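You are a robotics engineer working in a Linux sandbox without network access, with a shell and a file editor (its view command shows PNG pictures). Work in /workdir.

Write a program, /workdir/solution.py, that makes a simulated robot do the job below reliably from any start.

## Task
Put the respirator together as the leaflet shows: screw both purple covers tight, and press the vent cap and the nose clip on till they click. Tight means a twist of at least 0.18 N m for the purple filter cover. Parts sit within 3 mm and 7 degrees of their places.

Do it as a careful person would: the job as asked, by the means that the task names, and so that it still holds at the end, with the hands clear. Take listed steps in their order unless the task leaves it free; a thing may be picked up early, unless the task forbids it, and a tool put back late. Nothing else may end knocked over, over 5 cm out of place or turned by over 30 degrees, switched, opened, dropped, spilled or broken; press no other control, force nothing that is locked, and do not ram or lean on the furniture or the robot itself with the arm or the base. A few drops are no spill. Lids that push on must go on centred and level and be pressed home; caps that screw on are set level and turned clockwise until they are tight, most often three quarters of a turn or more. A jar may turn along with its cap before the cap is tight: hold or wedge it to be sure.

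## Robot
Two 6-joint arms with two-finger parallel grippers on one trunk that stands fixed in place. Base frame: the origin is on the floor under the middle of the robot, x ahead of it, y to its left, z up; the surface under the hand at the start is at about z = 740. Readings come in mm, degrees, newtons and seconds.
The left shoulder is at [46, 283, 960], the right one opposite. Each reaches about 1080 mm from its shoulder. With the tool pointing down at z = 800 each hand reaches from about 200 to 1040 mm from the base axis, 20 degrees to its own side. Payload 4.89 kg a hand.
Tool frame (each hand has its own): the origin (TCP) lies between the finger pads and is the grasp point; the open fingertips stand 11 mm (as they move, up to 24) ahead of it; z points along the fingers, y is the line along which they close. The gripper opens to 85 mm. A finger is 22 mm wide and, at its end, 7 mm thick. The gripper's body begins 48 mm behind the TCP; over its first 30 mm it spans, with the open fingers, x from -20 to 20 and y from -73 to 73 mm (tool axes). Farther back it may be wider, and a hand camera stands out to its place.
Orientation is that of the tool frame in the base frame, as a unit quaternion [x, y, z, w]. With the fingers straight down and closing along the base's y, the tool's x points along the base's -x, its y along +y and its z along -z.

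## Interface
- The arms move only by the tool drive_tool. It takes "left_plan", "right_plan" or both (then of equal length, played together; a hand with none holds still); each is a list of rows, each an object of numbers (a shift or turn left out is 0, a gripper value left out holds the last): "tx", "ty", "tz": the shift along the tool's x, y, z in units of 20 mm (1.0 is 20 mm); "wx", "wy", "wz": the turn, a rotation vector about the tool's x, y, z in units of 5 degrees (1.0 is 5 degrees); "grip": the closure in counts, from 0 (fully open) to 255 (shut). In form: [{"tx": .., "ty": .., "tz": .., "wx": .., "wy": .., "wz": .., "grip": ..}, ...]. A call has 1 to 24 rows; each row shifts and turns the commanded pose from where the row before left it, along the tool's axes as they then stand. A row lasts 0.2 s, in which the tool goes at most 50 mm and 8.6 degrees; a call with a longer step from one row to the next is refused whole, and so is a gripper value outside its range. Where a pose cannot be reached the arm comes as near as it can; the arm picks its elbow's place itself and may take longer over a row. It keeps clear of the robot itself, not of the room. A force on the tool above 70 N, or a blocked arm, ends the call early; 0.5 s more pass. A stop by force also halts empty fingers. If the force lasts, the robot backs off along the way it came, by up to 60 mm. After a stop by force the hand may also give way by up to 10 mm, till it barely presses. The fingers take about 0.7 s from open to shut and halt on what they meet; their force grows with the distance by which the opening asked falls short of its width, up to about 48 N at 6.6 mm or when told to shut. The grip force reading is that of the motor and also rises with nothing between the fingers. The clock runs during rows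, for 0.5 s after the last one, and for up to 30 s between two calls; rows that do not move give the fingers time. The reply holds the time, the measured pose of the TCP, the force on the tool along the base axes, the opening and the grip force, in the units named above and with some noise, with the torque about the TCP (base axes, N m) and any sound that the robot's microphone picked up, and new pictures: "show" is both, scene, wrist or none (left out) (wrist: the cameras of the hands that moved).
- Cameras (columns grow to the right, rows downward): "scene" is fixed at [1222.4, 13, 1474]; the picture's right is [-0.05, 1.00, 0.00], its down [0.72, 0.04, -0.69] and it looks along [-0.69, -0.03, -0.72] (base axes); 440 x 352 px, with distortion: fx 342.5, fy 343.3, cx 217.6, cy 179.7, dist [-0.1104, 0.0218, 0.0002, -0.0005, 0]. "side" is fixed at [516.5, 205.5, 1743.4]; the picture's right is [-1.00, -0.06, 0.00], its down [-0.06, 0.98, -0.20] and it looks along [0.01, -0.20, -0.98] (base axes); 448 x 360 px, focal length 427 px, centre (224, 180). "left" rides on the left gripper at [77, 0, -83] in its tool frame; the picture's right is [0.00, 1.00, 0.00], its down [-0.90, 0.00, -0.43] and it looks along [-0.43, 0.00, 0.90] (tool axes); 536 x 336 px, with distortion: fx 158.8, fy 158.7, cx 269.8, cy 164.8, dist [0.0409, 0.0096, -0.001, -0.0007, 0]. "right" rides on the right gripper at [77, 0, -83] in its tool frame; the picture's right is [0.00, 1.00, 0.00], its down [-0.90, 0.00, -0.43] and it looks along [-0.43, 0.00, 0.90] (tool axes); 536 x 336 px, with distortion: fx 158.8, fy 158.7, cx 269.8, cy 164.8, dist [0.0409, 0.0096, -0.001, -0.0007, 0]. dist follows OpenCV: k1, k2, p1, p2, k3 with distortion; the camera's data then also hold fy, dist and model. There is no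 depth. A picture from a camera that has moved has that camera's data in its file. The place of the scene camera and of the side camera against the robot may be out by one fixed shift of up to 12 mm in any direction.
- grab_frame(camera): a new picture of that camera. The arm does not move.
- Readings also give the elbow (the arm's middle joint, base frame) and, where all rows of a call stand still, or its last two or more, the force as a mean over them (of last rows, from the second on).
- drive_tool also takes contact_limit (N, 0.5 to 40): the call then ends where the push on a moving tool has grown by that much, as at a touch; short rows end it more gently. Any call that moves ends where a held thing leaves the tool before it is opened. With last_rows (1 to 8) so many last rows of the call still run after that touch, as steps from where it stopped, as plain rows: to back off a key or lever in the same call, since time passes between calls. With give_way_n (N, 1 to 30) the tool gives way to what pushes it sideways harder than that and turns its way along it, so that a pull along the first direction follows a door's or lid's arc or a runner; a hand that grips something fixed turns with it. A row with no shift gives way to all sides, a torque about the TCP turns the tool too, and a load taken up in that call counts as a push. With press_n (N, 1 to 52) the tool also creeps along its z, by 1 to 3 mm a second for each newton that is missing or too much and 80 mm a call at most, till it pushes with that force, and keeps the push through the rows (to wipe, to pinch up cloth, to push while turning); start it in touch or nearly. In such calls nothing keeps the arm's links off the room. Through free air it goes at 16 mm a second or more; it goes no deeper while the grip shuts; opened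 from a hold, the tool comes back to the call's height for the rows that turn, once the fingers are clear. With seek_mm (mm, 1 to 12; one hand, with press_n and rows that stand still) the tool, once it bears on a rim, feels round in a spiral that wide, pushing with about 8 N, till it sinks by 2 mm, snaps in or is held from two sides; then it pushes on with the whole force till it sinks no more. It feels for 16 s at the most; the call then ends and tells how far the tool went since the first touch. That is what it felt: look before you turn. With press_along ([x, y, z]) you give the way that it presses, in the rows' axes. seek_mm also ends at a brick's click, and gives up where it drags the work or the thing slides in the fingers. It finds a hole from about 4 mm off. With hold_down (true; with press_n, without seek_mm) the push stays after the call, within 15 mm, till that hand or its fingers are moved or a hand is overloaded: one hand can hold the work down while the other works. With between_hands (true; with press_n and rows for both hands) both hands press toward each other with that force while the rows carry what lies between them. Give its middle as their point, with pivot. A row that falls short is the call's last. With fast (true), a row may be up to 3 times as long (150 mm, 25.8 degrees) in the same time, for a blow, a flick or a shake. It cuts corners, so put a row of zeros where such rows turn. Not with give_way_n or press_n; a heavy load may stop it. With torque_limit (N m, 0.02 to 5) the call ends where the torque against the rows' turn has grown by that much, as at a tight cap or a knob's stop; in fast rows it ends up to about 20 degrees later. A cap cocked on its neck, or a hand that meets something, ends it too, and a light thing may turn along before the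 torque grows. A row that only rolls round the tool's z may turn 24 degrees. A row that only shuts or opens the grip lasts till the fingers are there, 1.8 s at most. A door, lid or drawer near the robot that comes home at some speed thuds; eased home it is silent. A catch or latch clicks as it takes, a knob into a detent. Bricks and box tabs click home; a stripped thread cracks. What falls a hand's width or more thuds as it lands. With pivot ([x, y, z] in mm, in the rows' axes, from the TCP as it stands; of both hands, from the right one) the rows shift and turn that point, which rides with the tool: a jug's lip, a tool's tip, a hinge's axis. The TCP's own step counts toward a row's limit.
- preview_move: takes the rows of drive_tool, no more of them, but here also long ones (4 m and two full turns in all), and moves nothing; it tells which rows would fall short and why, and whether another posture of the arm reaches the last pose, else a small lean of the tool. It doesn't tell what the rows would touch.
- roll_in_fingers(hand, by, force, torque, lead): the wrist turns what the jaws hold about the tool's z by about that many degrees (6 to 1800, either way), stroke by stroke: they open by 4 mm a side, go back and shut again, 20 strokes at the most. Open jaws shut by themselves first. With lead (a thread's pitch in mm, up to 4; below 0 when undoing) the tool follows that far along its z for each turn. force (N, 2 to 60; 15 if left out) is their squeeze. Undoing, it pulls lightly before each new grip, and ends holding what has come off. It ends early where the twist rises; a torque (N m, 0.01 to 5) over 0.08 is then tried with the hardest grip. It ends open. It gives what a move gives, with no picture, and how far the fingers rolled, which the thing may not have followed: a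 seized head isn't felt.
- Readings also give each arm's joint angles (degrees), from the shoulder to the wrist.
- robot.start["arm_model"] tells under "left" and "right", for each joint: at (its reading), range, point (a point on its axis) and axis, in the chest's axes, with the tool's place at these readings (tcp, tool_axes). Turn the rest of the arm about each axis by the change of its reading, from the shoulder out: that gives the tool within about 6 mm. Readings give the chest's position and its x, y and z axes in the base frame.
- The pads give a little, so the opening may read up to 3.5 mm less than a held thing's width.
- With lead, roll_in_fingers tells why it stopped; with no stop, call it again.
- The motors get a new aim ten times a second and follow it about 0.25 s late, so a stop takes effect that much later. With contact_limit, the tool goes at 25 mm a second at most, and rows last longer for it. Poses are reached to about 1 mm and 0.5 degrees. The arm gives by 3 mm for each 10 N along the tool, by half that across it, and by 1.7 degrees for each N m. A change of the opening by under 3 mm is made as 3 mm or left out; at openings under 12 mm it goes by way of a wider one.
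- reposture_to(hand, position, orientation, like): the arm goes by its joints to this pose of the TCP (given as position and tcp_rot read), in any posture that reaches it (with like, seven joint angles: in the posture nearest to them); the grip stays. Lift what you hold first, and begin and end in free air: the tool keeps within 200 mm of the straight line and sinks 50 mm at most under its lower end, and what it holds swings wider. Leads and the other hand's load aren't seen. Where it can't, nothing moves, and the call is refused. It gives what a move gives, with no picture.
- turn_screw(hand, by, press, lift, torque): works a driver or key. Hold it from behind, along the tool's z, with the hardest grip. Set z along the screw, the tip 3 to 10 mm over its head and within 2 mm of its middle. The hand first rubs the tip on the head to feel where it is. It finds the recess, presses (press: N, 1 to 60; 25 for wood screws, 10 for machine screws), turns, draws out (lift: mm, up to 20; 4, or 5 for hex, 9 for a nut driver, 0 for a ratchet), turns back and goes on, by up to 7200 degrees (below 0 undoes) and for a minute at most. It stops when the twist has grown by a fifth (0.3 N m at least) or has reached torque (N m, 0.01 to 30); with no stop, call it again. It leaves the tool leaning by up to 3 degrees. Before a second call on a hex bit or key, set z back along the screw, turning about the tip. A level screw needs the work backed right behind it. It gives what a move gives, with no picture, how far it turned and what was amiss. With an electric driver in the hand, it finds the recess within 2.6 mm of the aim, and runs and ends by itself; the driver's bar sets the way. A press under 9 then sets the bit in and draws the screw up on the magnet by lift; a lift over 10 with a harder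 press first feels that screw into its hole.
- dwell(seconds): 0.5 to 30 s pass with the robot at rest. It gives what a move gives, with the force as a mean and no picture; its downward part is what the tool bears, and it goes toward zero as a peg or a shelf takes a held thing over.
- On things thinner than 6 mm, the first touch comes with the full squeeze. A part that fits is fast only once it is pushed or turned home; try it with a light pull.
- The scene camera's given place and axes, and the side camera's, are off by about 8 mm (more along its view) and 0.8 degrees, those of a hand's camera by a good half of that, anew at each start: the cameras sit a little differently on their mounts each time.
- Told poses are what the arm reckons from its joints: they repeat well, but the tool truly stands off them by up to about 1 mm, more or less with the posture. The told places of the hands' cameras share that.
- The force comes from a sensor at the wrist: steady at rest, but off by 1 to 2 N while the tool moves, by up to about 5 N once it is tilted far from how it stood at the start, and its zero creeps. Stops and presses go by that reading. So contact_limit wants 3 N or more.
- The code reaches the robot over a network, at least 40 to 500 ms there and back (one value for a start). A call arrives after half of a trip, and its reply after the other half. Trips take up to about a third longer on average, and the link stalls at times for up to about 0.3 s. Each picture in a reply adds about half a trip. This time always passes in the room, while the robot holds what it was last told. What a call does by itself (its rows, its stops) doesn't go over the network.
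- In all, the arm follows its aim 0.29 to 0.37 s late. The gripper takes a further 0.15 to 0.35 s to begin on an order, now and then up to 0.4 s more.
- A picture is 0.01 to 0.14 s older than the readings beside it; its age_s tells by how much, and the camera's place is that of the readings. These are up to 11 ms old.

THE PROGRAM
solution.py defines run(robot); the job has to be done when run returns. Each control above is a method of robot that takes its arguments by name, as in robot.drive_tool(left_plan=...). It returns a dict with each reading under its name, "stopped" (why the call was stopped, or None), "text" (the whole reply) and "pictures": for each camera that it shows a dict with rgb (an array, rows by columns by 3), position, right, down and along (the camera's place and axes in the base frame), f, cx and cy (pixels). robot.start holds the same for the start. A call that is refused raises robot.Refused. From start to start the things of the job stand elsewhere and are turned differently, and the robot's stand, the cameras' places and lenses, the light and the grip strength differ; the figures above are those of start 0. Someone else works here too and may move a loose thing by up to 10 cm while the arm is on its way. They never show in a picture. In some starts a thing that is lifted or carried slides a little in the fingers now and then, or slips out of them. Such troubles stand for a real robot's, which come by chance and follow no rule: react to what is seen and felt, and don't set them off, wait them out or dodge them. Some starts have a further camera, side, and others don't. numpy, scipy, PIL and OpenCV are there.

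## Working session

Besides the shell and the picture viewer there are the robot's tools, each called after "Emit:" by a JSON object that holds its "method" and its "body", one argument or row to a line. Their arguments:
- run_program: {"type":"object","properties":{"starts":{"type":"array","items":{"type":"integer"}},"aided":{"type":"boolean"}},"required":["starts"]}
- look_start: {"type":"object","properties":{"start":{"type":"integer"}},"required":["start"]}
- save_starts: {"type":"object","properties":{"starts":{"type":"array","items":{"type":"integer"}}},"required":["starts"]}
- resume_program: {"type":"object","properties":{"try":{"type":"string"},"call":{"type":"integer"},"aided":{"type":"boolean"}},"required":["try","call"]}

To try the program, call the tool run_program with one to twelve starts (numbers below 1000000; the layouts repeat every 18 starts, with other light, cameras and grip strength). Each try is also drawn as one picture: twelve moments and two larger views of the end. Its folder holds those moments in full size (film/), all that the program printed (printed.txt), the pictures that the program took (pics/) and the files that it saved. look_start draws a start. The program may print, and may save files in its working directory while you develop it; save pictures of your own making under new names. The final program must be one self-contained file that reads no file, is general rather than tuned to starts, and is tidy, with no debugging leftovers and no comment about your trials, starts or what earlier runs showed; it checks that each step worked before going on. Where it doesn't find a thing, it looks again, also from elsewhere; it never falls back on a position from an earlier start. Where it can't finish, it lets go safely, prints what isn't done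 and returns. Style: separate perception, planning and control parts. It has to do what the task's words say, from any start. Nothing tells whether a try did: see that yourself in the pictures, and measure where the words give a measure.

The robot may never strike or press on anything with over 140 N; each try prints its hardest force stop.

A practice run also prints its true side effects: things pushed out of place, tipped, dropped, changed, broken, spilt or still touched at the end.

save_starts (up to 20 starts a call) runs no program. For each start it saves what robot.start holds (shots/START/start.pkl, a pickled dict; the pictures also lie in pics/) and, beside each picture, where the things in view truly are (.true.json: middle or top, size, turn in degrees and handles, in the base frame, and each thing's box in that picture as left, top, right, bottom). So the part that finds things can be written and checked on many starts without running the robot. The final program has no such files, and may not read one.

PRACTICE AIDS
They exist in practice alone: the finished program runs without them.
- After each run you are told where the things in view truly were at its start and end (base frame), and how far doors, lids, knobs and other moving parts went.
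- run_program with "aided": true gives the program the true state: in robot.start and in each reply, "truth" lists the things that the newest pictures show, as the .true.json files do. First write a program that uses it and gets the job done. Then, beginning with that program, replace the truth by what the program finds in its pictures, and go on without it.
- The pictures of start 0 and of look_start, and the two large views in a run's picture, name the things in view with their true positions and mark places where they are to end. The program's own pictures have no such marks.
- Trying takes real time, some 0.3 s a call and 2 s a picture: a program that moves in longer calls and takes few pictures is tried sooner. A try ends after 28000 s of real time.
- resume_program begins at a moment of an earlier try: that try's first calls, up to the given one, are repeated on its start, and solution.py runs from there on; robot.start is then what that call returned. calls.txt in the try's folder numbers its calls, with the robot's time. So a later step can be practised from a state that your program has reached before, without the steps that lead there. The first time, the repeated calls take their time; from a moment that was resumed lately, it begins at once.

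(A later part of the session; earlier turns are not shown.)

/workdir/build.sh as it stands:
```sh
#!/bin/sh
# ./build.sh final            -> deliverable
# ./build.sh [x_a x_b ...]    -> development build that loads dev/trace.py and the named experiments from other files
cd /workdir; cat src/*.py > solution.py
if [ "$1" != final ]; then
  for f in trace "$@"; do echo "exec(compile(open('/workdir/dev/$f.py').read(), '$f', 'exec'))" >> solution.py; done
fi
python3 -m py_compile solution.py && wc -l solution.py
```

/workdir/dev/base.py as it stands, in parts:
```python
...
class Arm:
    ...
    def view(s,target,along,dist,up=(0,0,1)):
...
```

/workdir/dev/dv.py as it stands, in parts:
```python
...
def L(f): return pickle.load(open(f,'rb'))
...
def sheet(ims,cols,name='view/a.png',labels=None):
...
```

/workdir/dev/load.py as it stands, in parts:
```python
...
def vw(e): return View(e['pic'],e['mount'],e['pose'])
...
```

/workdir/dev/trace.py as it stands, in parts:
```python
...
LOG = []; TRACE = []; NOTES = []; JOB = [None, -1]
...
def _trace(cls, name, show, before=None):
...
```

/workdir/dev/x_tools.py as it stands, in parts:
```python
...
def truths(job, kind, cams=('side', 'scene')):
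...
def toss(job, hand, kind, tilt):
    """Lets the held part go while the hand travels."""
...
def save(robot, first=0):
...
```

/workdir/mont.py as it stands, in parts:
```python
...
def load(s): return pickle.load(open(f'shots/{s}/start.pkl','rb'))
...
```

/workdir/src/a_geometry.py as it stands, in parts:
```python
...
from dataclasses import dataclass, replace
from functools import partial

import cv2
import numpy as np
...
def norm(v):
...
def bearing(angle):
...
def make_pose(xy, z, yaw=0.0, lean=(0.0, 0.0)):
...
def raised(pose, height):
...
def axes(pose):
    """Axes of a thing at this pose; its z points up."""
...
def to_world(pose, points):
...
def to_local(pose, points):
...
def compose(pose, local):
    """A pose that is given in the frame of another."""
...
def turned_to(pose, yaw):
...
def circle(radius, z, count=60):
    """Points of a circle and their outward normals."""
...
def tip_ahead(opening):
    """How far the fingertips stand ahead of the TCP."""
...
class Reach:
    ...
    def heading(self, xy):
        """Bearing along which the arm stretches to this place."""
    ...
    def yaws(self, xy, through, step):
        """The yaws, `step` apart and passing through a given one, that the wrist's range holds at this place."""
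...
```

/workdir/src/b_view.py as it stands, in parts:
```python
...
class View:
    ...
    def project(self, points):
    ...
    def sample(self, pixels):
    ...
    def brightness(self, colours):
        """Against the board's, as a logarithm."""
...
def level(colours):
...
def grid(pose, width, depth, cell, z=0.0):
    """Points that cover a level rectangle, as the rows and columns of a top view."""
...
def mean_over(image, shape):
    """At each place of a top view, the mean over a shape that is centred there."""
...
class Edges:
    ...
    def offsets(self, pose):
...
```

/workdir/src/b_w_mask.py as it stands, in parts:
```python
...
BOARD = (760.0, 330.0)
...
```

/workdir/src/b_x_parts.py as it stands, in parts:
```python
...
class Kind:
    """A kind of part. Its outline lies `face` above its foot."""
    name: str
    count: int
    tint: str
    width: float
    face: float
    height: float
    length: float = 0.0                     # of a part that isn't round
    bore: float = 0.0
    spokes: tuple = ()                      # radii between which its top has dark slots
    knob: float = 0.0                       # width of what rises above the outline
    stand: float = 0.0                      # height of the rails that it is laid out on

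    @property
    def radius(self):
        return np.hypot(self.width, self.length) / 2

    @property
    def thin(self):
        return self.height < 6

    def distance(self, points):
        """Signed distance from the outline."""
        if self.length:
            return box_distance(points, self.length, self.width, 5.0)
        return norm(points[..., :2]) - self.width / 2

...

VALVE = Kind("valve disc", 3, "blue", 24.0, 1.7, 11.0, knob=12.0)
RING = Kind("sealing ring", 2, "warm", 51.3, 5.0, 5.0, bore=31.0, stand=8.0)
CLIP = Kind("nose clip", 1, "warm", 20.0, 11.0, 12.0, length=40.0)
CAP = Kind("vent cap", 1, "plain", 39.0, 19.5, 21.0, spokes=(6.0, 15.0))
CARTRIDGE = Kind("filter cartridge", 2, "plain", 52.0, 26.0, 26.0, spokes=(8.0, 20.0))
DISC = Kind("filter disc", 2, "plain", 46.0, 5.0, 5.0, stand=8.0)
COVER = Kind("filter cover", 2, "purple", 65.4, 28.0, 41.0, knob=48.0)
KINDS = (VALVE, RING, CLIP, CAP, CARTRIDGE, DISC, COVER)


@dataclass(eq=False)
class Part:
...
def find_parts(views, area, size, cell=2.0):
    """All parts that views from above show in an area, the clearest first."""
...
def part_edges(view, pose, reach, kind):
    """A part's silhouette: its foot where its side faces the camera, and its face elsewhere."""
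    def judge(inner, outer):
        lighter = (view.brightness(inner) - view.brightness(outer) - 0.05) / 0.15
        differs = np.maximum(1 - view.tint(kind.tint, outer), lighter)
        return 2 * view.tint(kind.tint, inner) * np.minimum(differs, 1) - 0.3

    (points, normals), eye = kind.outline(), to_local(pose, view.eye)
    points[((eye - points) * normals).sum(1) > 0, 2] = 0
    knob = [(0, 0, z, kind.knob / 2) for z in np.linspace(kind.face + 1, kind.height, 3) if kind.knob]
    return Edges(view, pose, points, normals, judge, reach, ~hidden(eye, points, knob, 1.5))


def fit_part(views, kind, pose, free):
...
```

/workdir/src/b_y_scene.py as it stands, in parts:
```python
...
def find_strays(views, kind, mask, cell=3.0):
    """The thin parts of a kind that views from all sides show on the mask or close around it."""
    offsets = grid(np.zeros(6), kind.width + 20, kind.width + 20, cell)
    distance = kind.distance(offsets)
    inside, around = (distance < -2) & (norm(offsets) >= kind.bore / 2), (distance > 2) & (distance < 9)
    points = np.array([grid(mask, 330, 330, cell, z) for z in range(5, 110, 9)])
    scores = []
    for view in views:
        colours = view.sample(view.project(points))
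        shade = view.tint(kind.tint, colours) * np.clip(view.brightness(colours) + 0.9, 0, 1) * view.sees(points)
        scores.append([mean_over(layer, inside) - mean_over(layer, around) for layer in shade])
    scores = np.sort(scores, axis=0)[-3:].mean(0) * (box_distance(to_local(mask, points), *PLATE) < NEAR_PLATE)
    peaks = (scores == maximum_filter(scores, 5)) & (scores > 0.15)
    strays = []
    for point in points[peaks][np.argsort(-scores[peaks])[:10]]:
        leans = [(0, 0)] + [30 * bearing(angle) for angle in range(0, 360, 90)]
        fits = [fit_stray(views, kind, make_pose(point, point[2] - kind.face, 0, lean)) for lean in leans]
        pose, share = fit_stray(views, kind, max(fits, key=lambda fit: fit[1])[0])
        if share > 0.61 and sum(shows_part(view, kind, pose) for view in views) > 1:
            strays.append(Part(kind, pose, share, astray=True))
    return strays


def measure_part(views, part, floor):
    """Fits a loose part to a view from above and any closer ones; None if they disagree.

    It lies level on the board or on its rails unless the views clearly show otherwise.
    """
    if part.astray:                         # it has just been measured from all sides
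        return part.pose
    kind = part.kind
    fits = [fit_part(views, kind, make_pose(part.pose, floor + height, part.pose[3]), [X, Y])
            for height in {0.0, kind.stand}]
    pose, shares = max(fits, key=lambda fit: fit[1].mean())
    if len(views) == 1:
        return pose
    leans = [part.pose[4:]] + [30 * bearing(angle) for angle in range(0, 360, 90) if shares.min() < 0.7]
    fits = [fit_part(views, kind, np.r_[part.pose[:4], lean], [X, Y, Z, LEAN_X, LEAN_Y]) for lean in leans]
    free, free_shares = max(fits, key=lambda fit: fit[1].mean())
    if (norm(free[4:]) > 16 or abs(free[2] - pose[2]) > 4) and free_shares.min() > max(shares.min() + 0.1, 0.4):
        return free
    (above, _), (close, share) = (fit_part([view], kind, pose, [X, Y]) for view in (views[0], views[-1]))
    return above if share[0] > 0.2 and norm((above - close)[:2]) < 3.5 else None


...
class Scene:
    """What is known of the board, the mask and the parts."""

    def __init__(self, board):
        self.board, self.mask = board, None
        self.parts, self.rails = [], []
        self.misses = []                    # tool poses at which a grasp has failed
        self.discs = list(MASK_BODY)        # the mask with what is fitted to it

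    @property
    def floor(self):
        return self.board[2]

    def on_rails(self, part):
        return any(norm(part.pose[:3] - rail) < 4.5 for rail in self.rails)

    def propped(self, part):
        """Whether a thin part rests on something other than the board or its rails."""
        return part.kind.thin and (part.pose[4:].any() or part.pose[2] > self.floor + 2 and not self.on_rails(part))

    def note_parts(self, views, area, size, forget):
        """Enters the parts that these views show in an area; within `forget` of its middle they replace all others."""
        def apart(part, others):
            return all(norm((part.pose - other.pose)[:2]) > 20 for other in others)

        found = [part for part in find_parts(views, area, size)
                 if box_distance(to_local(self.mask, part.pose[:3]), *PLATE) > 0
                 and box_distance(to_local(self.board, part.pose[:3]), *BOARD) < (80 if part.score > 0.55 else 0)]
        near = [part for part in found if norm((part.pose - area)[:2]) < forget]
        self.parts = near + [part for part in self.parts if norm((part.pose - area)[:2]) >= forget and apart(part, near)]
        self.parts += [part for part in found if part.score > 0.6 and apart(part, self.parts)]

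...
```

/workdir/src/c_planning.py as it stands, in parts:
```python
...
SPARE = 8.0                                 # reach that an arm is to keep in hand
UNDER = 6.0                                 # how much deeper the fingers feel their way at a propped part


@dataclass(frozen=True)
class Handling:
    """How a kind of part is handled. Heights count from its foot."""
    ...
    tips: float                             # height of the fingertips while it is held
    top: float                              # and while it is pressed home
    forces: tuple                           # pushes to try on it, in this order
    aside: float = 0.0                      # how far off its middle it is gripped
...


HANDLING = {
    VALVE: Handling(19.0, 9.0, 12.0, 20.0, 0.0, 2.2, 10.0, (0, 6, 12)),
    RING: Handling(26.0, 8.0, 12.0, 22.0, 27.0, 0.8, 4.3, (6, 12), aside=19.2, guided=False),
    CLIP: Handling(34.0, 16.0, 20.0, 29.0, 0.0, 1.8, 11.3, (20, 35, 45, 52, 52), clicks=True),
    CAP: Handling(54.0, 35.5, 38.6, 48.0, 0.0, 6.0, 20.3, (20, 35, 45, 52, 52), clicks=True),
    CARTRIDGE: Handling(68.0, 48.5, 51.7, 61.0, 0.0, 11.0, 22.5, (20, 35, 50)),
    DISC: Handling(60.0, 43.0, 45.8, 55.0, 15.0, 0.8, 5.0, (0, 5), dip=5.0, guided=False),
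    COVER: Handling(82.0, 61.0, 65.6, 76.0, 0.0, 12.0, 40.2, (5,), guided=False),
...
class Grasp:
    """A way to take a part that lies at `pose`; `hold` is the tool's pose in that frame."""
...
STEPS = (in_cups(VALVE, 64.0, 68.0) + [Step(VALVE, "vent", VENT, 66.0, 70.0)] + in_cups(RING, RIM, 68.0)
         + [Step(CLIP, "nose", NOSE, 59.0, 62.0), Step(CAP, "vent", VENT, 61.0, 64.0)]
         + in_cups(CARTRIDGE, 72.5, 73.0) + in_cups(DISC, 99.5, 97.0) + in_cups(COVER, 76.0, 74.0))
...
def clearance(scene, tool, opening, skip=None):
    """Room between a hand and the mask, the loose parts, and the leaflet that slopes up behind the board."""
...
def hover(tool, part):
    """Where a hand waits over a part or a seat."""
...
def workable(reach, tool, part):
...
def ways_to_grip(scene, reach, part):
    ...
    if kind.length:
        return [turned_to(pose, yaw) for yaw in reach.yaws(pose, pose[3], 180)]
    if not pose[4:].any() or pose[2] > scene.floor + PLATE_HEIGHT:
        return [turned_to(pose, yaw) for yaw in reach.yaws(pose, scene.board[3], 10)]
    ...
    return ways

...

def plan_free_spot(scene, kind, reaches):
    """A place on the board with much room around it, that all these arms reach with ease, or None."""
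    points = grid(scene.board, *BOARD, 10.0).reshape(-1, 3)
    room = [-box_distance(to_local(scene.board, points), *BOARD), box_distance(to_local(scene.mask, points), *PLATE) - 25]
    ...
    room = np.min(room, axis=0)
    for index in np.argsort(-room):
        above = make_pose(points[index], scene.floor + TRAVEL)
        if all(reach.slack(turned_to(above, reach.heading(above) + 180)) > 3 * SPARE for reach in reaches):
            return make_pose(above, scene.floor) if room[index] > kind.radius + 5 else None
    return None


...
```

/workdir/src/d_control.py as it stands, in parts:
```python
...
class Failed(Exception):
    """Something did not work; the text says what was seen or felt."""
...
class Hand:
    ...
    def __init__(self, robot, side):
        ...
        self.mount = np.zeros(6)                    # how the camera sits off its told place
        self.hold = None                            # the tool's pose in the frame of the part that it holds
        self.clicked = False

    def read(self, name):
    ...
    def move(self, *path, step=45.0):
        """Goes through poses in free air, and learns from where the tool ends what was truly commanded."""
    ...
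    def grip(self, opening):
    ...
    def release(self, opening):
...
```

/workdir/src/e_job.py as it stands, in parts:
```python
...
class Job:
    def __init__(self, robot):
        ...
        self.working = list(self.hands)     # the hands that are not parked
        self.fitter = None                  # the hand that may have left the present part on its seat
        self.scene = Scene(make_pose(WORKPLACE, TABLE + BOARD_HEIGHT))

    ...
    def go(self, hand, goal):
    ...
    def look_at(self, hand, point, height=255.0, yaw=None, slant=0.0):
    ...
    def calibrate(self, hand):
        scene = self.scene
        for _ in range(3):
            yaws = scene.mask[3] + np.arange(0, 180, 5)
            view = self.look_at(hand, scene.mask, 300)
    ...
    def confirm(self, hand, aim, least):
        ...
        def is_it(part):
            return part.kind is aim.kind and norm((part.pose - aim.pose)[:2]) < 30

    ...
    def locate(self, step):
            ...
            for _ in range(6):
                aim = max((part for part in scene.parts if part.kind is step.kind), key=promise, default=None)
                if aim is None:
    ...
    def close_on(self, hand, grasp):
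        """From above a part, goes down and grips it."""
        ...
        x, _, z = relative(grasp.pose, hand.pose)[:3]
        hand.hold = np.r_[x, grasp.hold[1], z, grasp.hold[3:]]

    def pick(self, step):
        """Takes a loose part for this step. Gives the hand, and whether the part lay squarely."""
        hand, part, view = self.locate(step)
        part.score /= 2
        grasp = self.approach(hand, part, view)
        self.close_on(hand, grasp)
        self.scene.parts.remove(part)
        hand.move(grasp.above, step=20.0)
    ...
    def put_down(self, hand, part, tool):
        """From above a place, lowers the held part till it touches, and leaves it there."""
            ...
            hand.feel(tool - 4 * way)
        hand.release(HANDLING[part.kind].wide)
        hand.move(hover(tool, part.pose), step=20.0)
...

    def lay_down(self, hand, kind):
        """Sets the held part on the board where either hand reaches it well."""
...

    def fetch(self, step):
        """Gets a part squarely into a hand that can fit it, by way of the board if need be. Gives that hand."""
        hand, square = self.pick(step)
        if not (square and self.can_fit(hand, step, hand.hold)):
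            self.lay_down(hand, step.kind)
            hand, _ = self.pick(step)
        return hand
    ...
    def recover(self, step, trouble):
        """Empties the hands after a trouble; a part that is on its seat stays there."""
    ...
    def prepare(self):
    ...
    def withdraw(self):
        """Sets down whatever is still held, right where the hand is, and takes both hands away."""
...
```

```bash
cd /workdir; cat > dev/edit_roll.py <<'EOF'
def sub(f, *pairs):
    s = open('src/' + f).read()
    for a, b in pairs:
        assert s.count(a) == 1, (f, a, s.count(a))
        s = s.replace(a, b)
    OUT[f] = s
OUT = {}
sub('a_geometry.py', ('from functools import partial\n', 'from functools import partial\nfrom itertools import product\n'))
sub('b_x_parts.py',
 ('Its outline lies `face` above its foot.', 'Its outline runs from `base` to `face` above its foot.'),
 ('''    knob: float = 0.0 ''', '''    holes: tuple = ()                       # places along its x at which its underside has holes
    knob: float = 0.0 '''),
 ('''laid out on

''', '''laid out on
    base: float = 0.0
    after: "Kind" = None                    # of a part that has fallen over: what a quarter turn back makes of it

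'''),
 ('''    def distance(self, points):
''', '''    @property
    def middle(self):
        return (self.base + self.face) / 2

    @property
    def tipped(self):
        return self.base == self.face

    def on_its_side(self):
        """The same part, lying with its top toward its x."""
        size = max(self.width, self.length)
        return replace(self, length=self.height, base=size / 2, face=size / 2, height=size, knob=0.0, after=self)

    def upside_down(self):
        return replace(self, base=self.height - self.face, face=self.height, knob=0.0, after=self.on_its_side())

    def distance(self, points):
'''),
 ('11.0, knob=12.0)', '11.0, holes=(0.0,), knob=12.0)'),
 ('12.0, length=40.0)', '12.0, length=40.0, holes=(-9.0, 9.0))'),
 ('41.0, knob=48.0)', '41.0, spokes=(9.0, 21.0), knob=48.0)'),
 ('CARTRIDGE, DISC, COVER)\n', 'CARTRIDGE, DISC, COVER)\nFALLEN = [fallen for kind in KINDS if not kind.thin for fallen in (kind.on_its_side(), kind.upside_down())]\n'),
 ("its foot where its side", "its base where its side"),
 ('.sum(1) > 0, 2] = 0\n', '.sum(1) > 0, 2] = kind.base\n'))
sub('b_y_scene.py',
 ('''def measure_part(views''', '''def match_tilt(view, kind, near, cell=1.0):
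    """The tilt at which a round part best fits a view from above, and a level pose whose x points to its top."""
    span = kind.width + 30
    points = grid(near, span, span, cell, kind.width / 3)
    tint = view.tint(kind.tint, view.sample(view.project(points)))
    discs = [(z - kind.height / 2, (kind.width if z <= kind.face else kind.knob) / 2)
             for z in np.arange(0, kind.height, 0.5)]
    matches = []
    for tilt, yaw in product((0, 20, 40, 60, 90), range(0, 360, 12)):
        offsets, (cos, sin) = grid(make_pose((0, 0), 0, -yaw), span, span, cell), bearing(tilt)
        inside = np.any([np.hypot((offsets[..., 0] - z * sin) / max(cos, 0.05), offsets[..., 1]) < radius
                         for z, radius in discs], axis=0)
        around = cv2.dilate(inside.astype(np.uint8), np.ones((9, 9))) > inside
        scores = (mean_over(tint, inside) - mean_over(tint, around)) * (norm(offsets) < 12)
        matches.append((scores.max(), tilt, make_pose(points.reshape(-1, 3)[scores.argmax()], near[2], near[3] + yaw)))
    return max(matches, key=lambda match: match[0])[1:]


def shows_underside(view, kind, pose):
    """Whether a view from above shows a level part without the slots of its top, or with the holes of its underside."""
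    def light(radius, x=0.0):
        points = circle(radius, kind.height)[0][None] + [x, 0, 0]
        return view.brightness(view.sample(view.project(to_world(pose, points))))[0]

    if kind.spokes:
        return norm(np.fft.rfft(light(np.mean(kind.spokes)), norm="forward")[8:17]) < 0.03
    return max(light(0.7, x).mean() - light(5.0, x).mean() for x in kind.holes) < -0.25


def tell_way_up(view, part):
    """A loose part's kind and pose as it lies: upright, upside down or on its side."""
    kind = part.kind
    if kind.thin:
        return kind, part.pose
    (_, upright), (pose, overturned) = (fit_part([view], each, part.pose, [X, Y]) for each in (kind, kind.upside_down()))
    if max(upright, overturned) < 0.6 and not kind.length:
        tilt, lying = match_tilt(view, kind, part.pose)
        if tilt > 45:
            return kind.on_its_side(), lying
    return (kind.upside_down(), pose) if shows_underside(view, kind, pose) else (kind, part.pose)


def measure_part(views'''),
 ('''    if part.astray:                         # it has just been measured from all sides''',
  '''    if part.astray or part.kind.tipped:     # it has just been measured in another way'''))
sub('c_planning.py',
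 ('''at a propped part
''', '''at a propped part
BACK = 35.0                                 # lean of the tool at the start of a quarter turn
'''),
 ('    top: float                              #', '    top: float = 0.0                        #'),
 ('    forces: tuple                           #', '    forces: tuple = ()                      #'),
 ('''guided=False),
}
''', '''guided=False),
    **{kind: Handling(kind.width + 15, kind.width - 4, kind.width, 0.0, 0.0, max(kind.middle - 7, 1.8))
       for kind in FALLEN},
}
'''),
 ('reach.yaws(pose, pose[3], 180)]\n    if not', 'reach.yaws(pose, pose[3], 360 if kind.tipped else 180)]\n    if not'),
 ('''def plan_free_spot(scene, kind, reaches):
    """A place on the board with much room around it, that all these arms reach with ease, or None."""
    points = grid(scene.board, *BOARD, 10.0)''', '''def free_spots(scene, kind, reaches, cell=10.0):
    """The places on the board with room for a part that all these arms reach with ease, the roomiest first."""
    points = grid(scene.board, *BOARD, cell)'''),
 ('in np.argsort(-room):', 'in np.argsort(-room)[:np.sum(room > kind.radius + 5)]:'),
 ('''            return make_pose(above, scene.floor) if room[index] > kind.radius + 5 else None
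    return None
''', '''            yield make_pose(above, scene.floor)


def plan_roll(kind, spot):
    """A leaning grasp of a part that has fallen over, and the tool's pose once it has given it a quarter turn back."""
    hold = make_pose((-2, 0), max(kind.middle - 4, 1.5 + 11 * np.sin(np.radians(BACK))), 0, (-BACK, 0))
    hold[:3] += axes(hold)[:, 2] * tip_ahead(kind.width)
    rolled = compose(make_pose((0, 0), kind.after.middle, 0, (90, 0)), raised(hold, -kind.middle))
    return Grasp(kind, spot, hold), compose(spot, rolled)


def plan_rolling_spot(scene, reach, kind, hold):
    """A free spot, turned so that a hand can set a part down there and roll it, or None."""
    for place, roll in product(free_spots(scene, kind, [reach], 20.0), (0, 30, -30, 60, -60, 90, -90, 120, -120)):
        spot = turned_to(place, reach.heading(place) + 180 - roll)
        grasp, rolled = plan_roll(kind, spot)
        if all(workable(reach, tool, spot) and clearance(scene, tool, HANDLING[kind].wide) > 15
               for tool in (rolled, grasp.tool, compose(spot, hold))):
            return spot
    return None
'''))
sub('d_control.py',
 ('''        self.hold = None                            # the tool's pose in the frame of the part that it holds
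''', '''        self.hold = None                            # the tool's pose in the frame of the part that it holds,
        self.held = None                            # and that part's kind
'''))
sub('e_job.py',
 ('return part.kind is aim.kind and', 'return part.kind.name == aim.kind.name and'),
 ('''                aim = max((part for part in scene.parts if part.kind is step.kind), key=promise, default=None)''',
  '''                aim = max((part for part in scene.parts if part.kind.name == step.kind.name), key=promise, default=None)'''),
 ('        hand.hold = np.r_[x, grasp.hold[1], z, grasp.hold[3:]]', '        hand.hold, hand.held = np.r_[x, grasp.hold[1], z, grasp.hold[3:]], kind'),
 ('''        part.score /= 2
''', '''        part.score /= 2
        if not part.astray:
            part.kind, part.pose = tell_way_up(view, part)
'''),
 ('hand.release(HANDLING[part.kind].wide)', 'hand.release(HANDLING[hand.held].wide)'),
 ('def lay_down(self, hand, kind):', 'def lay_down(self, hand):'),
 ('''        scene = self.scene
        spot = plan_free_spot(scene, kind, [each.reach for each in self.hands])
''', '''        scene, kind = self.scene, hand.held
        spot = next(free_spots(scene, kind, [each.reach for each in self.hands]), None)
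'''),
 ('''    def fetch(self, step):''', '''    def roll_upright(self, hand):
        """Sets a held part that had fallen over on a free spot, and turns it up there by quarter turns."""
        spot = plan_rolling_spot(self.scene, hand.reach, hand.held, hand.hold)
        if spot is None:
            raise Failed(f"there is no room to turn the {hand.held.name} over")
        part, tool = Part(hand.held, spot), compose(spot, hand.hold)
        self.go(hand, hover(tool, spot))
        self.put_down(hand, part, tool)
        while part.kind.after:
            grasp, rolled = plan_roll(part.kind, spot)
            hand.move(grasp.above)
            self.close_on(hand, grasp)
            self.scene.parts.remove(part)
            part = Part(part.kind.after, spot)
            hand.move(grasp.above, hover(rolled, spot), step=20.0)
            self.put_down(hand, part, rolled)
        hand.move(hover(tool, spot))

    def pick_upright(self, step):
        for _ in range(4):
            hand, square = self.pick(step)
            if hand.held is step.kind:
                return hand, square
            self.roll_upright(hand)
        raise Failed(f"the {step.kind.name} does not stay upright")

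    def fetch(self, step):'''),
 ('''        hand, square = self.pick(step)
        if not (square''', '''        hand, square = self.pick_upright(step)
        if not (square'''),
 ('''            self.lay_down(hand, step.kind)
            hand, _ = self.pick(step)''', '''            self.lay_down(hand)
            hand, _ = self.pick_upright(step)'''),
 ('''            self.fitter = None
            self.lay_down(hand, step.kind)''', '''            self.fitter = None
            self.lay_down(hand)'''),
 ('''                    self.lay_down(hand, step.kind)''', '''                    self.lay_down(hand)'''))
for f, s in OUT.items(): open('src/' + f, 'w').write(s)
EOF
python3 dev/edit_roll.py && cat > dev/t_a.py <<'EOF'
exec(open('dev/load.py').read())
import time
D=[d for f in sorted(glob.glob('runs/060_*/drops.pkl')) for d in L(f)]
D=[d for d in D if d['truth']['centre'][2]>700]
K={k.name:k for k in KINDS}
def cue(view,kind,pose):
    def light(radius, x=0.0):
        points = circle(radius, kind.height)[0][None] + [x, 0, 0]
        return view.brightness(view.sample(view.project(to_world(pose, points))))[0]
    if kind.spokes: return norm(np.fft.rfft(light(np.mean(kind.spokes)), norm="forward")[8:17])
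    return max(light(0.7, x).mean() - light(5.0, x).mean() for x in kind.holes)
if __name__=='__main__':
  for i,d in sorted(enumerate(D),key=lambda x:(x[1]['kind'],x[1]['truth']['tilt'])):
    t=d['truth']; k=K[d['kind']]; v=vw(d['views'][0]); c=np.array(t['centre'])
    ps=[p for p in find_parts([v],make_pose(c,749),(120,120)) if norm(p.pose[:2]-c[:2])<20 and p.kind is k]
    t0=time.time()
    if not ps: print(i,k.name[-9:],t['tilt'],'not found'); continue
    kk,pose=tell_way_up(v,ps[0]); s='side' if kk.tipped else 'over' if kk.after else 'up'
    p2,sh=fit_part([v],k.upside_down(),ps[0].pose,[X,Y])
    print(i,k.name[-6:],t['tilt'],s,(pose[:2]-c[:2]).round(1),'%.2f %.3f %.2f %.1fs'%(ps[0].score,cue(v,k,p2),sh[0],time.time()-t0))
EOF
python3 dev/t_a.py
```

```text
11 tridge 0 up [0. 0.] 1.00 0.196 1.00 0.0s
24 tridge 0 up [0. 0.] 0.99 0.155 1.00 0.0s
26 tridge 0 up [0. 2.] 0.93 0.143 1.00 0.1s
38 tridge 0 up [0. 0.] 1.00 0.156 1.00 0.1s
40 tridge 0 up [2. 2.] 0.95 0.239 0.98 0.1s
39 tridge 17 up [0. 0.] 0.96 0.260 0.83 0.1s
27 tridge 27 up [0. 4.] 0.85 0.236 0.48 1.9s
12 cartridge 90 not found
25 cartridge 90 not found
13 tridge 180 over [0.  0.5] 0.65 0.011 0.98 0.1s
0  cover 0 up [0. 0.] 1.00 0.139 0.43 0.1s
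22  cover 0 up [0. 0.] 1.00 0.111 0.38 0.1s
35  cover 0 up [ 0. -2.] 1.00 0.107 0.35 0.1s
36  cover 12 up [0. 0.] 1.00 0.075 0.47 0.1s
37  cover 13 up [0. 0.] 0.98 0.110 0.78 0.1s
9  cover 14 up [0. 0.] 1.00 0.088 0.50 0.1s
1  cover 164 over [5.1 1. ] 0.75 0.005 0.53 2.9s
2  cover 180 over [-0.8 -0.1] 0.92 0.002 0.57 3.0s
10  cover 180 over [-0.6  0.9] 0.93 0.008 0.63 0.1s
23  cover 180 over [-0.5  0.2] 0.92 0.002 0.72 0.1s
5 e clip 0 up [-2. -2.] 1.00 0.001 1.00 0.1s
16 e clip 0 up [0. 0.] 1.00 0.002 1.00 0.1s
6 e clip 180 over [-1.3 -0.9] 0.93 -0.553 0.98 0.1s
29 e clip 180 over [-0.3  0.5] 1.00 -0.862 1.00 0.1s
42 e clip 180 over [-0.5 -1.3] 1.00 -0.511 1.00 0.1s
8 e disc 0 up [0. 0.] 1.00 0.074 1.00 0.1s
17 e disc 0 up [0. 0.] 0.96 0.054 0.93 0.1s
19 e disc 0 up [0. 0.] 1.00 0.074 0.98 0.1s
21 e disc 0 up [ 0. -2.] 0.98 0.090 0.92 0.1s
30 e disc 0 up [0. 0.] 1.00 0.075 0.98 0.1s
32 e disc 0 up [0. 0.] 0.92 0.060 0.92 0.1s
44 e disc 0 up [0. 0.] 1.00 0.075 0.92 0.1s
18 e disc 28 up [0. 2.] 0.99 -0.031 0.53 0.1s
7 e disc 119 up [0. 2.] 0.95 0.249 0.32 0.7s
20 e disc 119 side [0. 0.] 0.84 0.128 0.32 0.7s
31 e disc 119 up [2. 2.] 0.92 -0.149 0.43 0.9s
33 e disc 119 up [4. 0.] 0.92 -0.151 0.45 0.9s
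43 e disc 119 side [ 0. -1.] 0.87 -0.108 0.32 1.0s
45 e disc 119 up [ 2. -2.] 0.96 0.100 0.47 1.0s
34 e disc 180 over [-0.1  0.5] 0.96 -0.730 0.87 0.1s
3 nt cap 0 up [0. 0.] 0.91 0.093 1.00 0.1s
14 nt cap 0 up [0. 0.] 0.81 0.139 1.00 0.1s
4 nt cap 143 over [-2.5  1.9] 0.63 0.007 0.53 1.5s
15 nt cap 180 over [-0.1  0.4] 0.88 0.003 1.00 0.1s
28 nt cap 180 over [-0.   0.4] 1.00 0.002 1.00 0.1s
41 nt cap 180 over [-0.1 -0.7] 0.99 0.002 1.00 0.1s
```

```bash
cd /workdir; cat > dev/t_b.py <<'EOF'
__name__='x'; exec(open('dev/t_a.py').read())
def mt(view,kind,near,tilts,soft,cell=1.0,band=9):
    span = kind.width + 30
    points = grid(near, span, span, cell, kind.width / 3)
    col=view.sample(view.project(points)); tint = view.tint(kind.tint, col)
    if soft==1: tint=(tint>0.5).astype(np.float32)
    if soft==2:
        c=col/level(col)[...,None]; b=view.board/level(view.board); d=(c[...,2]-c[...,1])-(b[2]-b[1]); tint=np.clip(d/np.percentile(d,95),0,1).astype(np.float32)
    discs = [(z - kind.height / 2, (kind.width if z <= kind.face else kind.knob) / 2) for z in np.arange(0, kind.height, 0.5)]
    m=[]
    for tilt, yaw in product(tilts, range(0, 360, 12)):
        offsets, (cos, sin) = grid(make_pose((0, 0), 0, -yaw), span, span, cell), bearing(tilt)
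        inside = np.any([np.hypot((offsets[..., 0] - z * sin) / max(cos, 0.05), offsets[..., 1]) < radius for z, radius in discs], axis=0)
        around = cv2.dilate(inside.astype(np.uint8), np.ones((band,band))) > inside
        scores = (mean_over(tint, inside) - mean_over(tint, around)) * (norm(offsets) < 12)
        m.append((scores.max(), tilt, make_pose(points.reshape(-1, 3)[scores.argmax()], near[2], near[3] + yaw)))
    return max(m,key=lambda x:x[0]),tint
ims=[];lab=[]
for i in (7,20,31,33,43,45,18,8):
    d=D[i]; t=d['truth']; k=VALVE; v=vw(d['views'][0]); c=np.array(t['centre']); near=make_pose(c,749)
    for soft in (0,2): print(i,t['tilt'],soft,[round(float(mt(v,k,near,[a],soft)[0][0]),2) for a in (0,20,40,50,60,90)],[round(float(mt(v,k,near,[a],soft,band=5)[0][0]),2) for a in (0,20,40,50,60,90)])
    (sc,_,pose),tint=mt(v,k,near,[60],0)
    pts=grid(near,54,54,1/3,8); im=np.ascontiguousarray(gam(v.sample(v.project(pts)),.8)); f=lambda p:tuple((to_local(near,to_world(pose,p))[:2]*3+81).round().astype(int).tolist())
    cv2.line(im,f([0,-12,0]),f([0,12,0]),(255,0,0)); cv2.line(im,f([0,0,0]),f([12,0,0]),(255,255,0)); ims.append(im); lab.append(i)
    ims.append(np.ascontiguousarray(cv2.resize(np.dstack([tint*255]*3).astype(np.uint8),im.shape[:2]))); lab.append('')
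sheet(ims,8,labels=lab)
EOF
python3 dev/t_b.py
```

```text
Traceback (most recent call last):
  File "/workdir/dev/t_b.py", line 1, in <module>
    __name__='x'; exec(open('dev/t_a.py').read())
                  ~~~~^^^^^^^^^^^^^^^^^^^^^^^^^^^
  File "<string>", line 1, in <module>
  File "<string>", line 4, in <module>
  File "/workdir/src/b_x_parts.py", line 5, in <module>
    @dataclass(frozen=True)
     ~~~~~~~~~^^^^^^^^^^^^^
    return _process_class(cls, init, repr, eq, order, unsafe_hash,
                          frozen, match_args, kw_only, slots,
                          weakref_slot)
    and _is_type(type, cls, dataclasses, dataclasses.KW_ONLY,
        ~~~~~~~~^^^^^^^^^^^^^^^^^^^^^^^^^^^^^^^^^^^^^^^^^^^^^
                 _is_kw_only))):
                 ^^^^^^^^^^^^
    ns = sys.modules.get(cls.__module__).__dict__
         ^^^^^^^^^^^^^^^^^^^^^^^^^^^^^^^^^^^^^^^^
AttributeError: 'NoneType' object has no attribute '__dict__'. Did you mean: '__dir__'?
```

View /workdir/view/a.png

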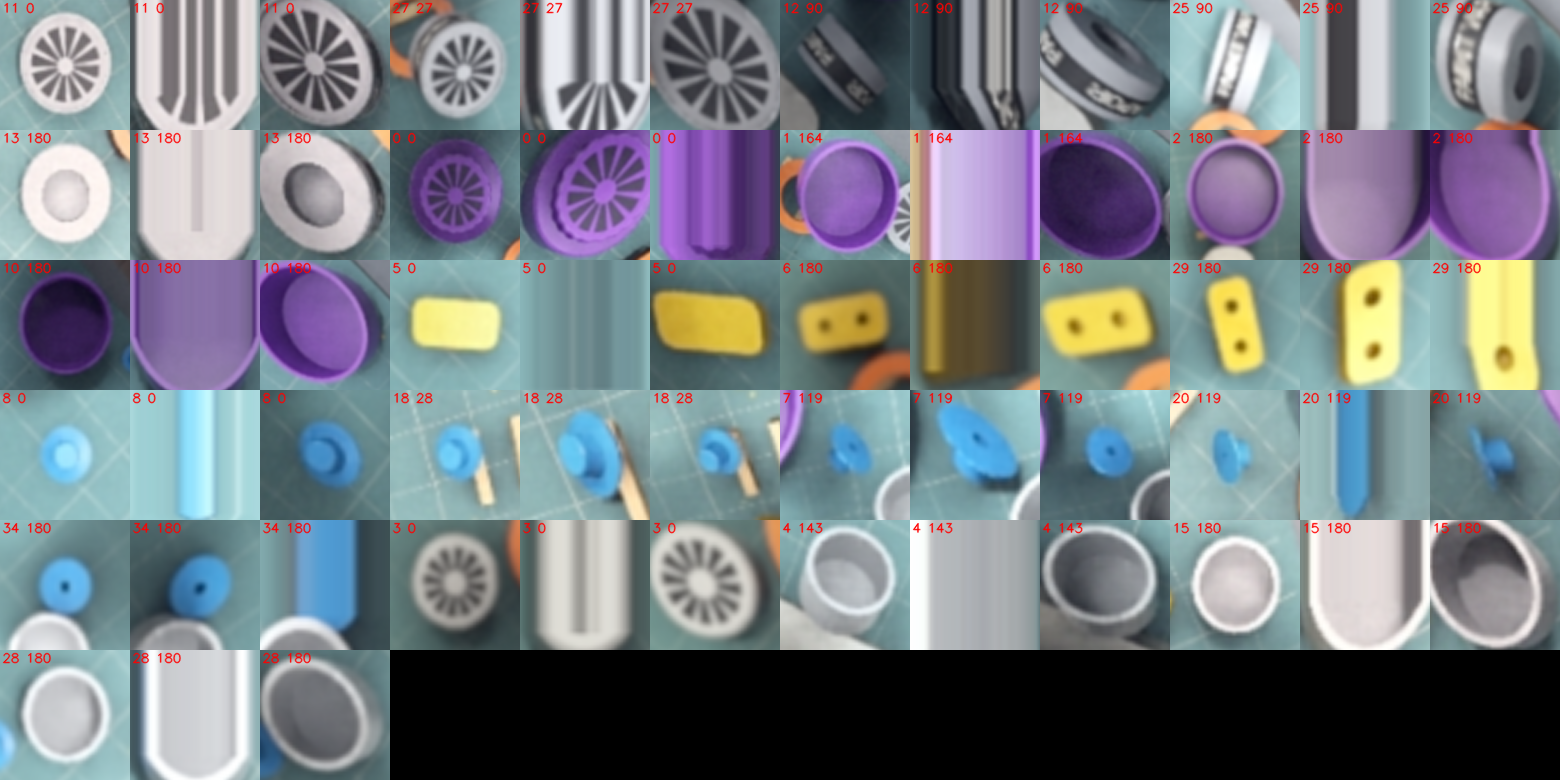

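```bash
cd /workdir; sed -i 's/after: "Kind" = None                    # of a part that has fallen over: what a quarter turn back makes of it/after: object = None                    # of a part that has fallen over: its kind after a quarter turn back/' src/b_x_parts.py; python3 dev/t_b.py
```

```text
7 119 0 [0.81, 0.82, 0.85, 0.84, 0.78, 0.58] [0.74, 0.76, 0.73, 0.72, 0.63, 0.49]
7 119 2 [0.63, 0.64, 0.69, 0.71, 0.72, 0.5] [0.59, 0.6, 0.62, 0.63, 0.61, 0.4]
20 119 0 [0.74, 0.75, 0.84, 0.9, 0.91, 0.6] [0.72, 0.74, 0.81, 0.85, 0.82, 0.51]
20 119 2 [0.64, 0.65, 0.71, 0.74, 0.76, 0.56] [0.61, 0.62, 0.65, 0.67, 0.66, 0.46]
31 119 0 [0.78, 0.81, 0.84, 0.85, 0.77, 0.59] [0.71, 0.74, 0.72, 0.71, 0.64, 0.51]
31 119 2 [0.61, 0.62, 0.67, 0.7, 0.71, 0.51] [0.57, 0.58, 0.6, 0.62, 0.6, 0.41]
33 119 0 [0.79, 0.8, 0.86, 0.86, 0.81, 0.59] [0.75, 0.76, 0.76, 0.74, 0.66, 0.49]
33 119 2 [0.62, 0.63, 0.68, 0.71, 0.73, 0.52] [0.59, 0.6, 0.62, 0.63, 0.62, 0.41]
43 119 0 [0.77, 0.78, 0.87, 0.91, 0.88, 0.59] [0.75, 0.76, 0.82, 0.84, 0.76, 0.49]
43 119 2 [0.57, 0.58, 0.63, 0.65, 0.67, 0.49] [0.54, 0.54, 0.57, 0.58, 0.58, 0.38]
45 119 0 [0.83, 0.84, 0.82, 0.8, 0.71, 0.57] [0.74, 0.75, 0.69, 0.65, 0.58, 0.47]
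45 119 2 [0.61, 0.62, 0.65, 0.67, 0.68, 0.47] [0.56, 0.57, 0.58, 0.59, 0.56, 0.38]
18 28 0 [0.88, 0.9, 0.82, 0.75, 0.67, 0.52] [0.8, 0.82, 0.66, 0.61, 0.56, 0.45]
18 28 2 [0.74, 0.74, 0.73, 0.69, 0.63, 0.48] [0.65, 0.66, 0.58, 0.52, 0.46, 0.4]
8 0 0 [0.9, 0.91, 0.79, 0.72, 0.65, 0.51] [0.82, 0.83, 0.64, 0.58, 0.53, 0.41]
8 0 2 [0.6, 0.6, 0.58, 0.56, 0.52, 0.44] [0.49, 0.49, 0.46, 0.44, 0.4, 0.34]
```

View /workdir/view/a.png

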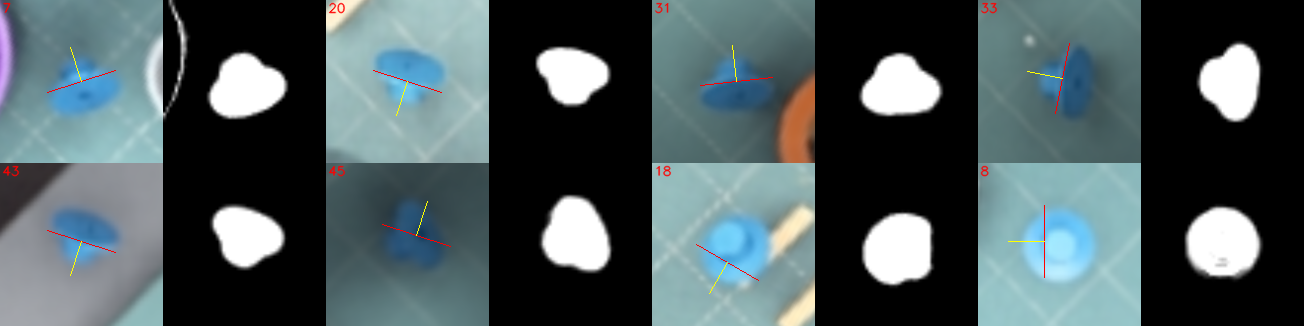

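```bash
cd /workdir; python3 - <<'EOF'
f='src/b_y_scene.py'; s=open(f).read()
for a,b in (('''    """The tilt at which a round part best''','''    """The tilt at which a part with a knob best'''),
('''    tint = view.tint(kind.tint, view.sample(view.project(points)))
    discs''','''    colours = view.sample(view.project(points))
    blue = (colours[..., 2] - colours[..., 1]) / level(colours) - (view.board[2] - view.board[1]) / level(view.board)
    tint = np.clip(blue / max(np.percentile(blue, 95), 0.01), 0, 1).astype(np.float32)
    discs'''),
('(0, 20, 40, 60, 90)','(0, 30, 60, 90)'),
('< 0.6 and not kind.length:','< 0.6 and kind.knob:')):
    assert s.count(a)==1,a; s=s.replace(a,b)
open(f,'w').write(s)
EOF
cat > dev/t_c.py <<'EOF'
__name__='x'; exec(open('dev/t_a.py').read())
ims=[];lab=[]
for i in (7,20,31,33,43,45,18,1,2,10):
    d=D[i]; t=d['truth']; k=K[d['kind']]; v=vw(d['views'][0]); c=np.array(t['centre'])
    p=[p for p in find_parts([v],make_pose(c,749),(120,120)) if norm(p.pose[:2]-c[:2])<20 and p.kind is k][0]
    kk,pose=tell_way_up(v,p); print(i,t['tilt'],'side' if kk.tipped else 'over' if kk.after else 'up',pose[:2]-c[:2])
    near=make_pose(c,749)
    if kk.tipped:
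        pts=grid(near,54,54,1/3,8); im=np.ascontiguousarray(gam(v.sample(v.project(pts)),.8)); f=lambda p:tuple((to_local(near,to_world(pose,p))[:2]*3+81).round().astype(int).tolist())
        cv2.line(im,f([0,-12,0]),f([0,12,0]),(255,0,0)); cv2.line(im,f([0,0,0]),f([12,0,0]),(255,255,0)); ims.append(im); lab.append(i)
sheet(ims,8,labels=lab)
from collections import defaultdict
R=defaultdict(list); files=sorted(glob.glob('runs/*/data.pkl'))
files=[f for f in files if int(f[5:8])>=20]; print(len(files)); t0=time.time()
import random; random.seed(1); random.shuffle(files)
for f in files:
    if time.time()-t0>75: break
    try: log=L(f)['log']
    except Exception: continue
    for n,e in enumerate(log):
        if e['tag']!='confirm' or e.get('step',-1)<0 or e.get('board') is None: continue
        k=STEPS[e['step']].kind
        if k.thin: continue
        v=vw(e); area=make_pose(v.eye,e['board'][2])
        for p in find_parts([v],area,(60,60)):
            if p.kind is k and p.score>0.4:
                kk,pose=tell_way_up(v,p); p2,sh=fit_part([v],k.upside_down(),p.pose,[X,Y])
                R[k.name].append(cue(v,k,p2))
                if kk is not k: print('ALARM',f,n,k.name,kk.tipped,[(t['tilt']) for kt,t in (tl(e) if e.get('truth') else []) if kt is k])
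for k,v in R.items(): print(k,len(v),np.sort(v)[:5].round(3).tolist(),round(float(np.median(v)),3))
EOF
python3 dev/t_c.py
```

```text
7 119 side [0. 0.]
20 119 side [0. 0.]
31 119 side [ 1. -1.]
33 119 side [1. 0.]
43 119 side [ 0. -1.]
45 119 side [ 0. -2.]
18 28 up [0. 2.]
1 164 over [5.05 1.04]
2 180 over [-0.82 -0.06]
10 180 over [-0.65  0.95]
89
ALARM runs/058_start6006/data.pkl 64 vent cap False [180]
ALARM runs/058_start6006/data.pkl 66 vent cap False [180]
ALARM runs/058_start6006/data.pkl 70 vent cap False [180]
ALARM runs/058_start6006/data.pkl 74 vent cap False [180]
ALARM runs/058_start6006/data.pkl 78 vent cap False [180]
ALARM runs/058_start6006/data.pkl 82 vent cap False [180]
ALARM runs/058_start6006/data.pkl 86 vent cap False [180]
ALARM runs/058_start6006/data.pkl 90 vent cap False [180]
valve disc 102 [-0.11299999803304672, -0.06800000369548798, -0.03999999910593033, -0.02800000086426735, 0.027000000700354576] 0.068
nose clip 9 [-0.004999999888241291, -0.004000000189989805, -0.003000000026077032, -0.003000000026077032, -0.0020000000949949026] -0.002
vent cap 17 [0.003000000026077032, 0.004000000189989805, 0.004000000189989805, 0.004999999888241291, 0.004999999888241291] 0.086
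filter cartridge 12 [0.1379999965429306, 0.1420000046491623, 0.16699999570846558, 0.17299999296665192, 0.17599999904632568] 0.183
filter cover 16 [0.0949999988079071, 0.0949999988079071, 0.0949999988079071, 0.0989999994635582, 0.10400000214576721] 0.115
```

View /workdir/view/a.png

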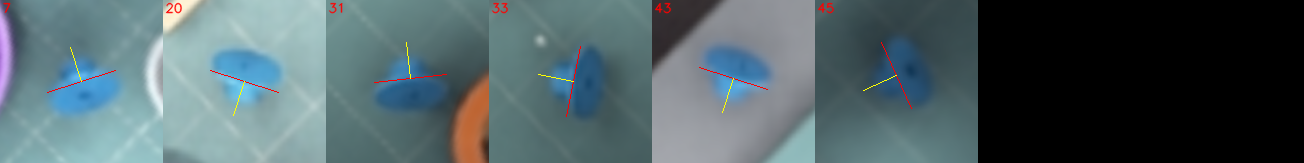

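```bash
cd /workdir; cat > dev/x_roll.py <<'EOF'
def flip(job, hand, kind):
    """Turns the held upright part upside down by the program's own strokes."""
    over = kind.upside_down(); side = kind.on_its_side()
    first = replace(kind, after=replace(side, after=over)); HANDLING[first] = HANDLING[over]; HANDLING[first.after] = HANDLING[side]
    spot = plan_rolling_spot(job.scene, hand.reach, first, hand.hold)
    tool = compose(spot, hand.hold); part = Part(first, spot)
    job.go(hand, hover(tool, spot)); job.put_down(hand, part, tool); hand.grip(HANDLING[over].wide)
    for _ in range(2):
        grasp, rolled = plan_roll(part.kind, spot)
        hand.move(grasp.above); job.close_on(hand, grasp); job.scene.parts.remove(part)
        part = Part(part.kind.after, spot)
        hand.move(grasp.above, hover(rolled, spot), step=20.0); job.put_down(hand, part, rolled)
    hand.move(hover(tool, spot)); job.scene.parts.remove(part)
    return spot
def state(job, kind, xy, hand):
    ts = truths(job, kind, (hand.side, 'side', 'scene'))
    if not ts: return None, 'gone'
    t = min(ts, key=lambda t: norm(np.array(t['centre'][:2]) - xy[:2]))
    return t, f'{t["tilt"]}/{norm(np.array(t["centre"][:2]) - xy[:2]):.0f}'
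OUT = []
def _pd(j, r, hand, part, tool):
    if part.kind.after or tool[4:].any(): OUT.append('>' + state(j, next(k for k in KINDS if k.name == part.kind.name), part.pose, hand)[1])
_trace(Job, 'put_down', _pd)
def run(robot):
    job = Job(robot)
    try:
        job.prepare(); first = len(LOG)
        for kind in (COVER, CAP, CARTRIDGE, CLIP, VALVE):
            step = next(s for s in STEPS if s.kind is kind); JOB[1] = STEPS.index(step); OUT.append('| ' + WORD[kind])
            try:
                hand, _ = job.pick(step)
                if kind is VALVE:
                    for _ in range(4):
                        spot = toss(job, hand, kind, 50); job.look_at(hand, spot, 330)
                        ts = [t for t in truths(job, kind, (hand.side, 'side', 'scene')) if t['tilt'] > 90]
                        if ts: spot = np.array(ts[0]['centre']); break
                        hand, _ = job.pick(step)
                else: spot = flip(job, hand, kind)
            except Failed as e:
                OUT.append('!!' + str(e)[:40]); spot = job.working[0].aim; hand = job.working[0]
                if hand.hold is not None: job.lay_down(hand)
                hand.move(raised(np.r_[hand.aim[:4], 0, 0], 40))
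            t, s = state(job, kind, spot, hand); OUT.append('=' + s)
            if t is None or t['tilt'] < 60: continue
            spare = [p for p in job.scene.parts if p.kind.name == kind.name and norm(p.pose[:2] - t['centre'][:2]) > 20]
            job.scene.parts = [p for p in job.scene.parts if p.kind.name != kind.name] + spare + [Part(kind, make_pose(t['centre'], 749))]
            inner = job.locate
            def locate(step):
                for p in job.scene.parts:
                    if any(norm(p.pose[:2] - q.pose[:2]) < 15 for q in spare): p.score = 0.01
                return inner(step)
            job.locate = locate
            for _ in range(3):
                try:
                    hand, _ = job.pick_upright(step); job.lay_down(hand)
                    OUT.append('OK ' + state(job, kind, job.scene.parts[-1].pose, hand)[1]); break
                except Failed as e:
                    OUT.append('!' + str(e)[:40]); job.recover(step, e); job.fitter = None
            job.locate = inner
        job.withdraw()
    except Exception: print(traceback.format_exc()[-700:])
    print(' '.join(OUT)); save(robot, first)
EOF
./build.sh x_tools x_roll
```

```text
1596 solution.py
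```

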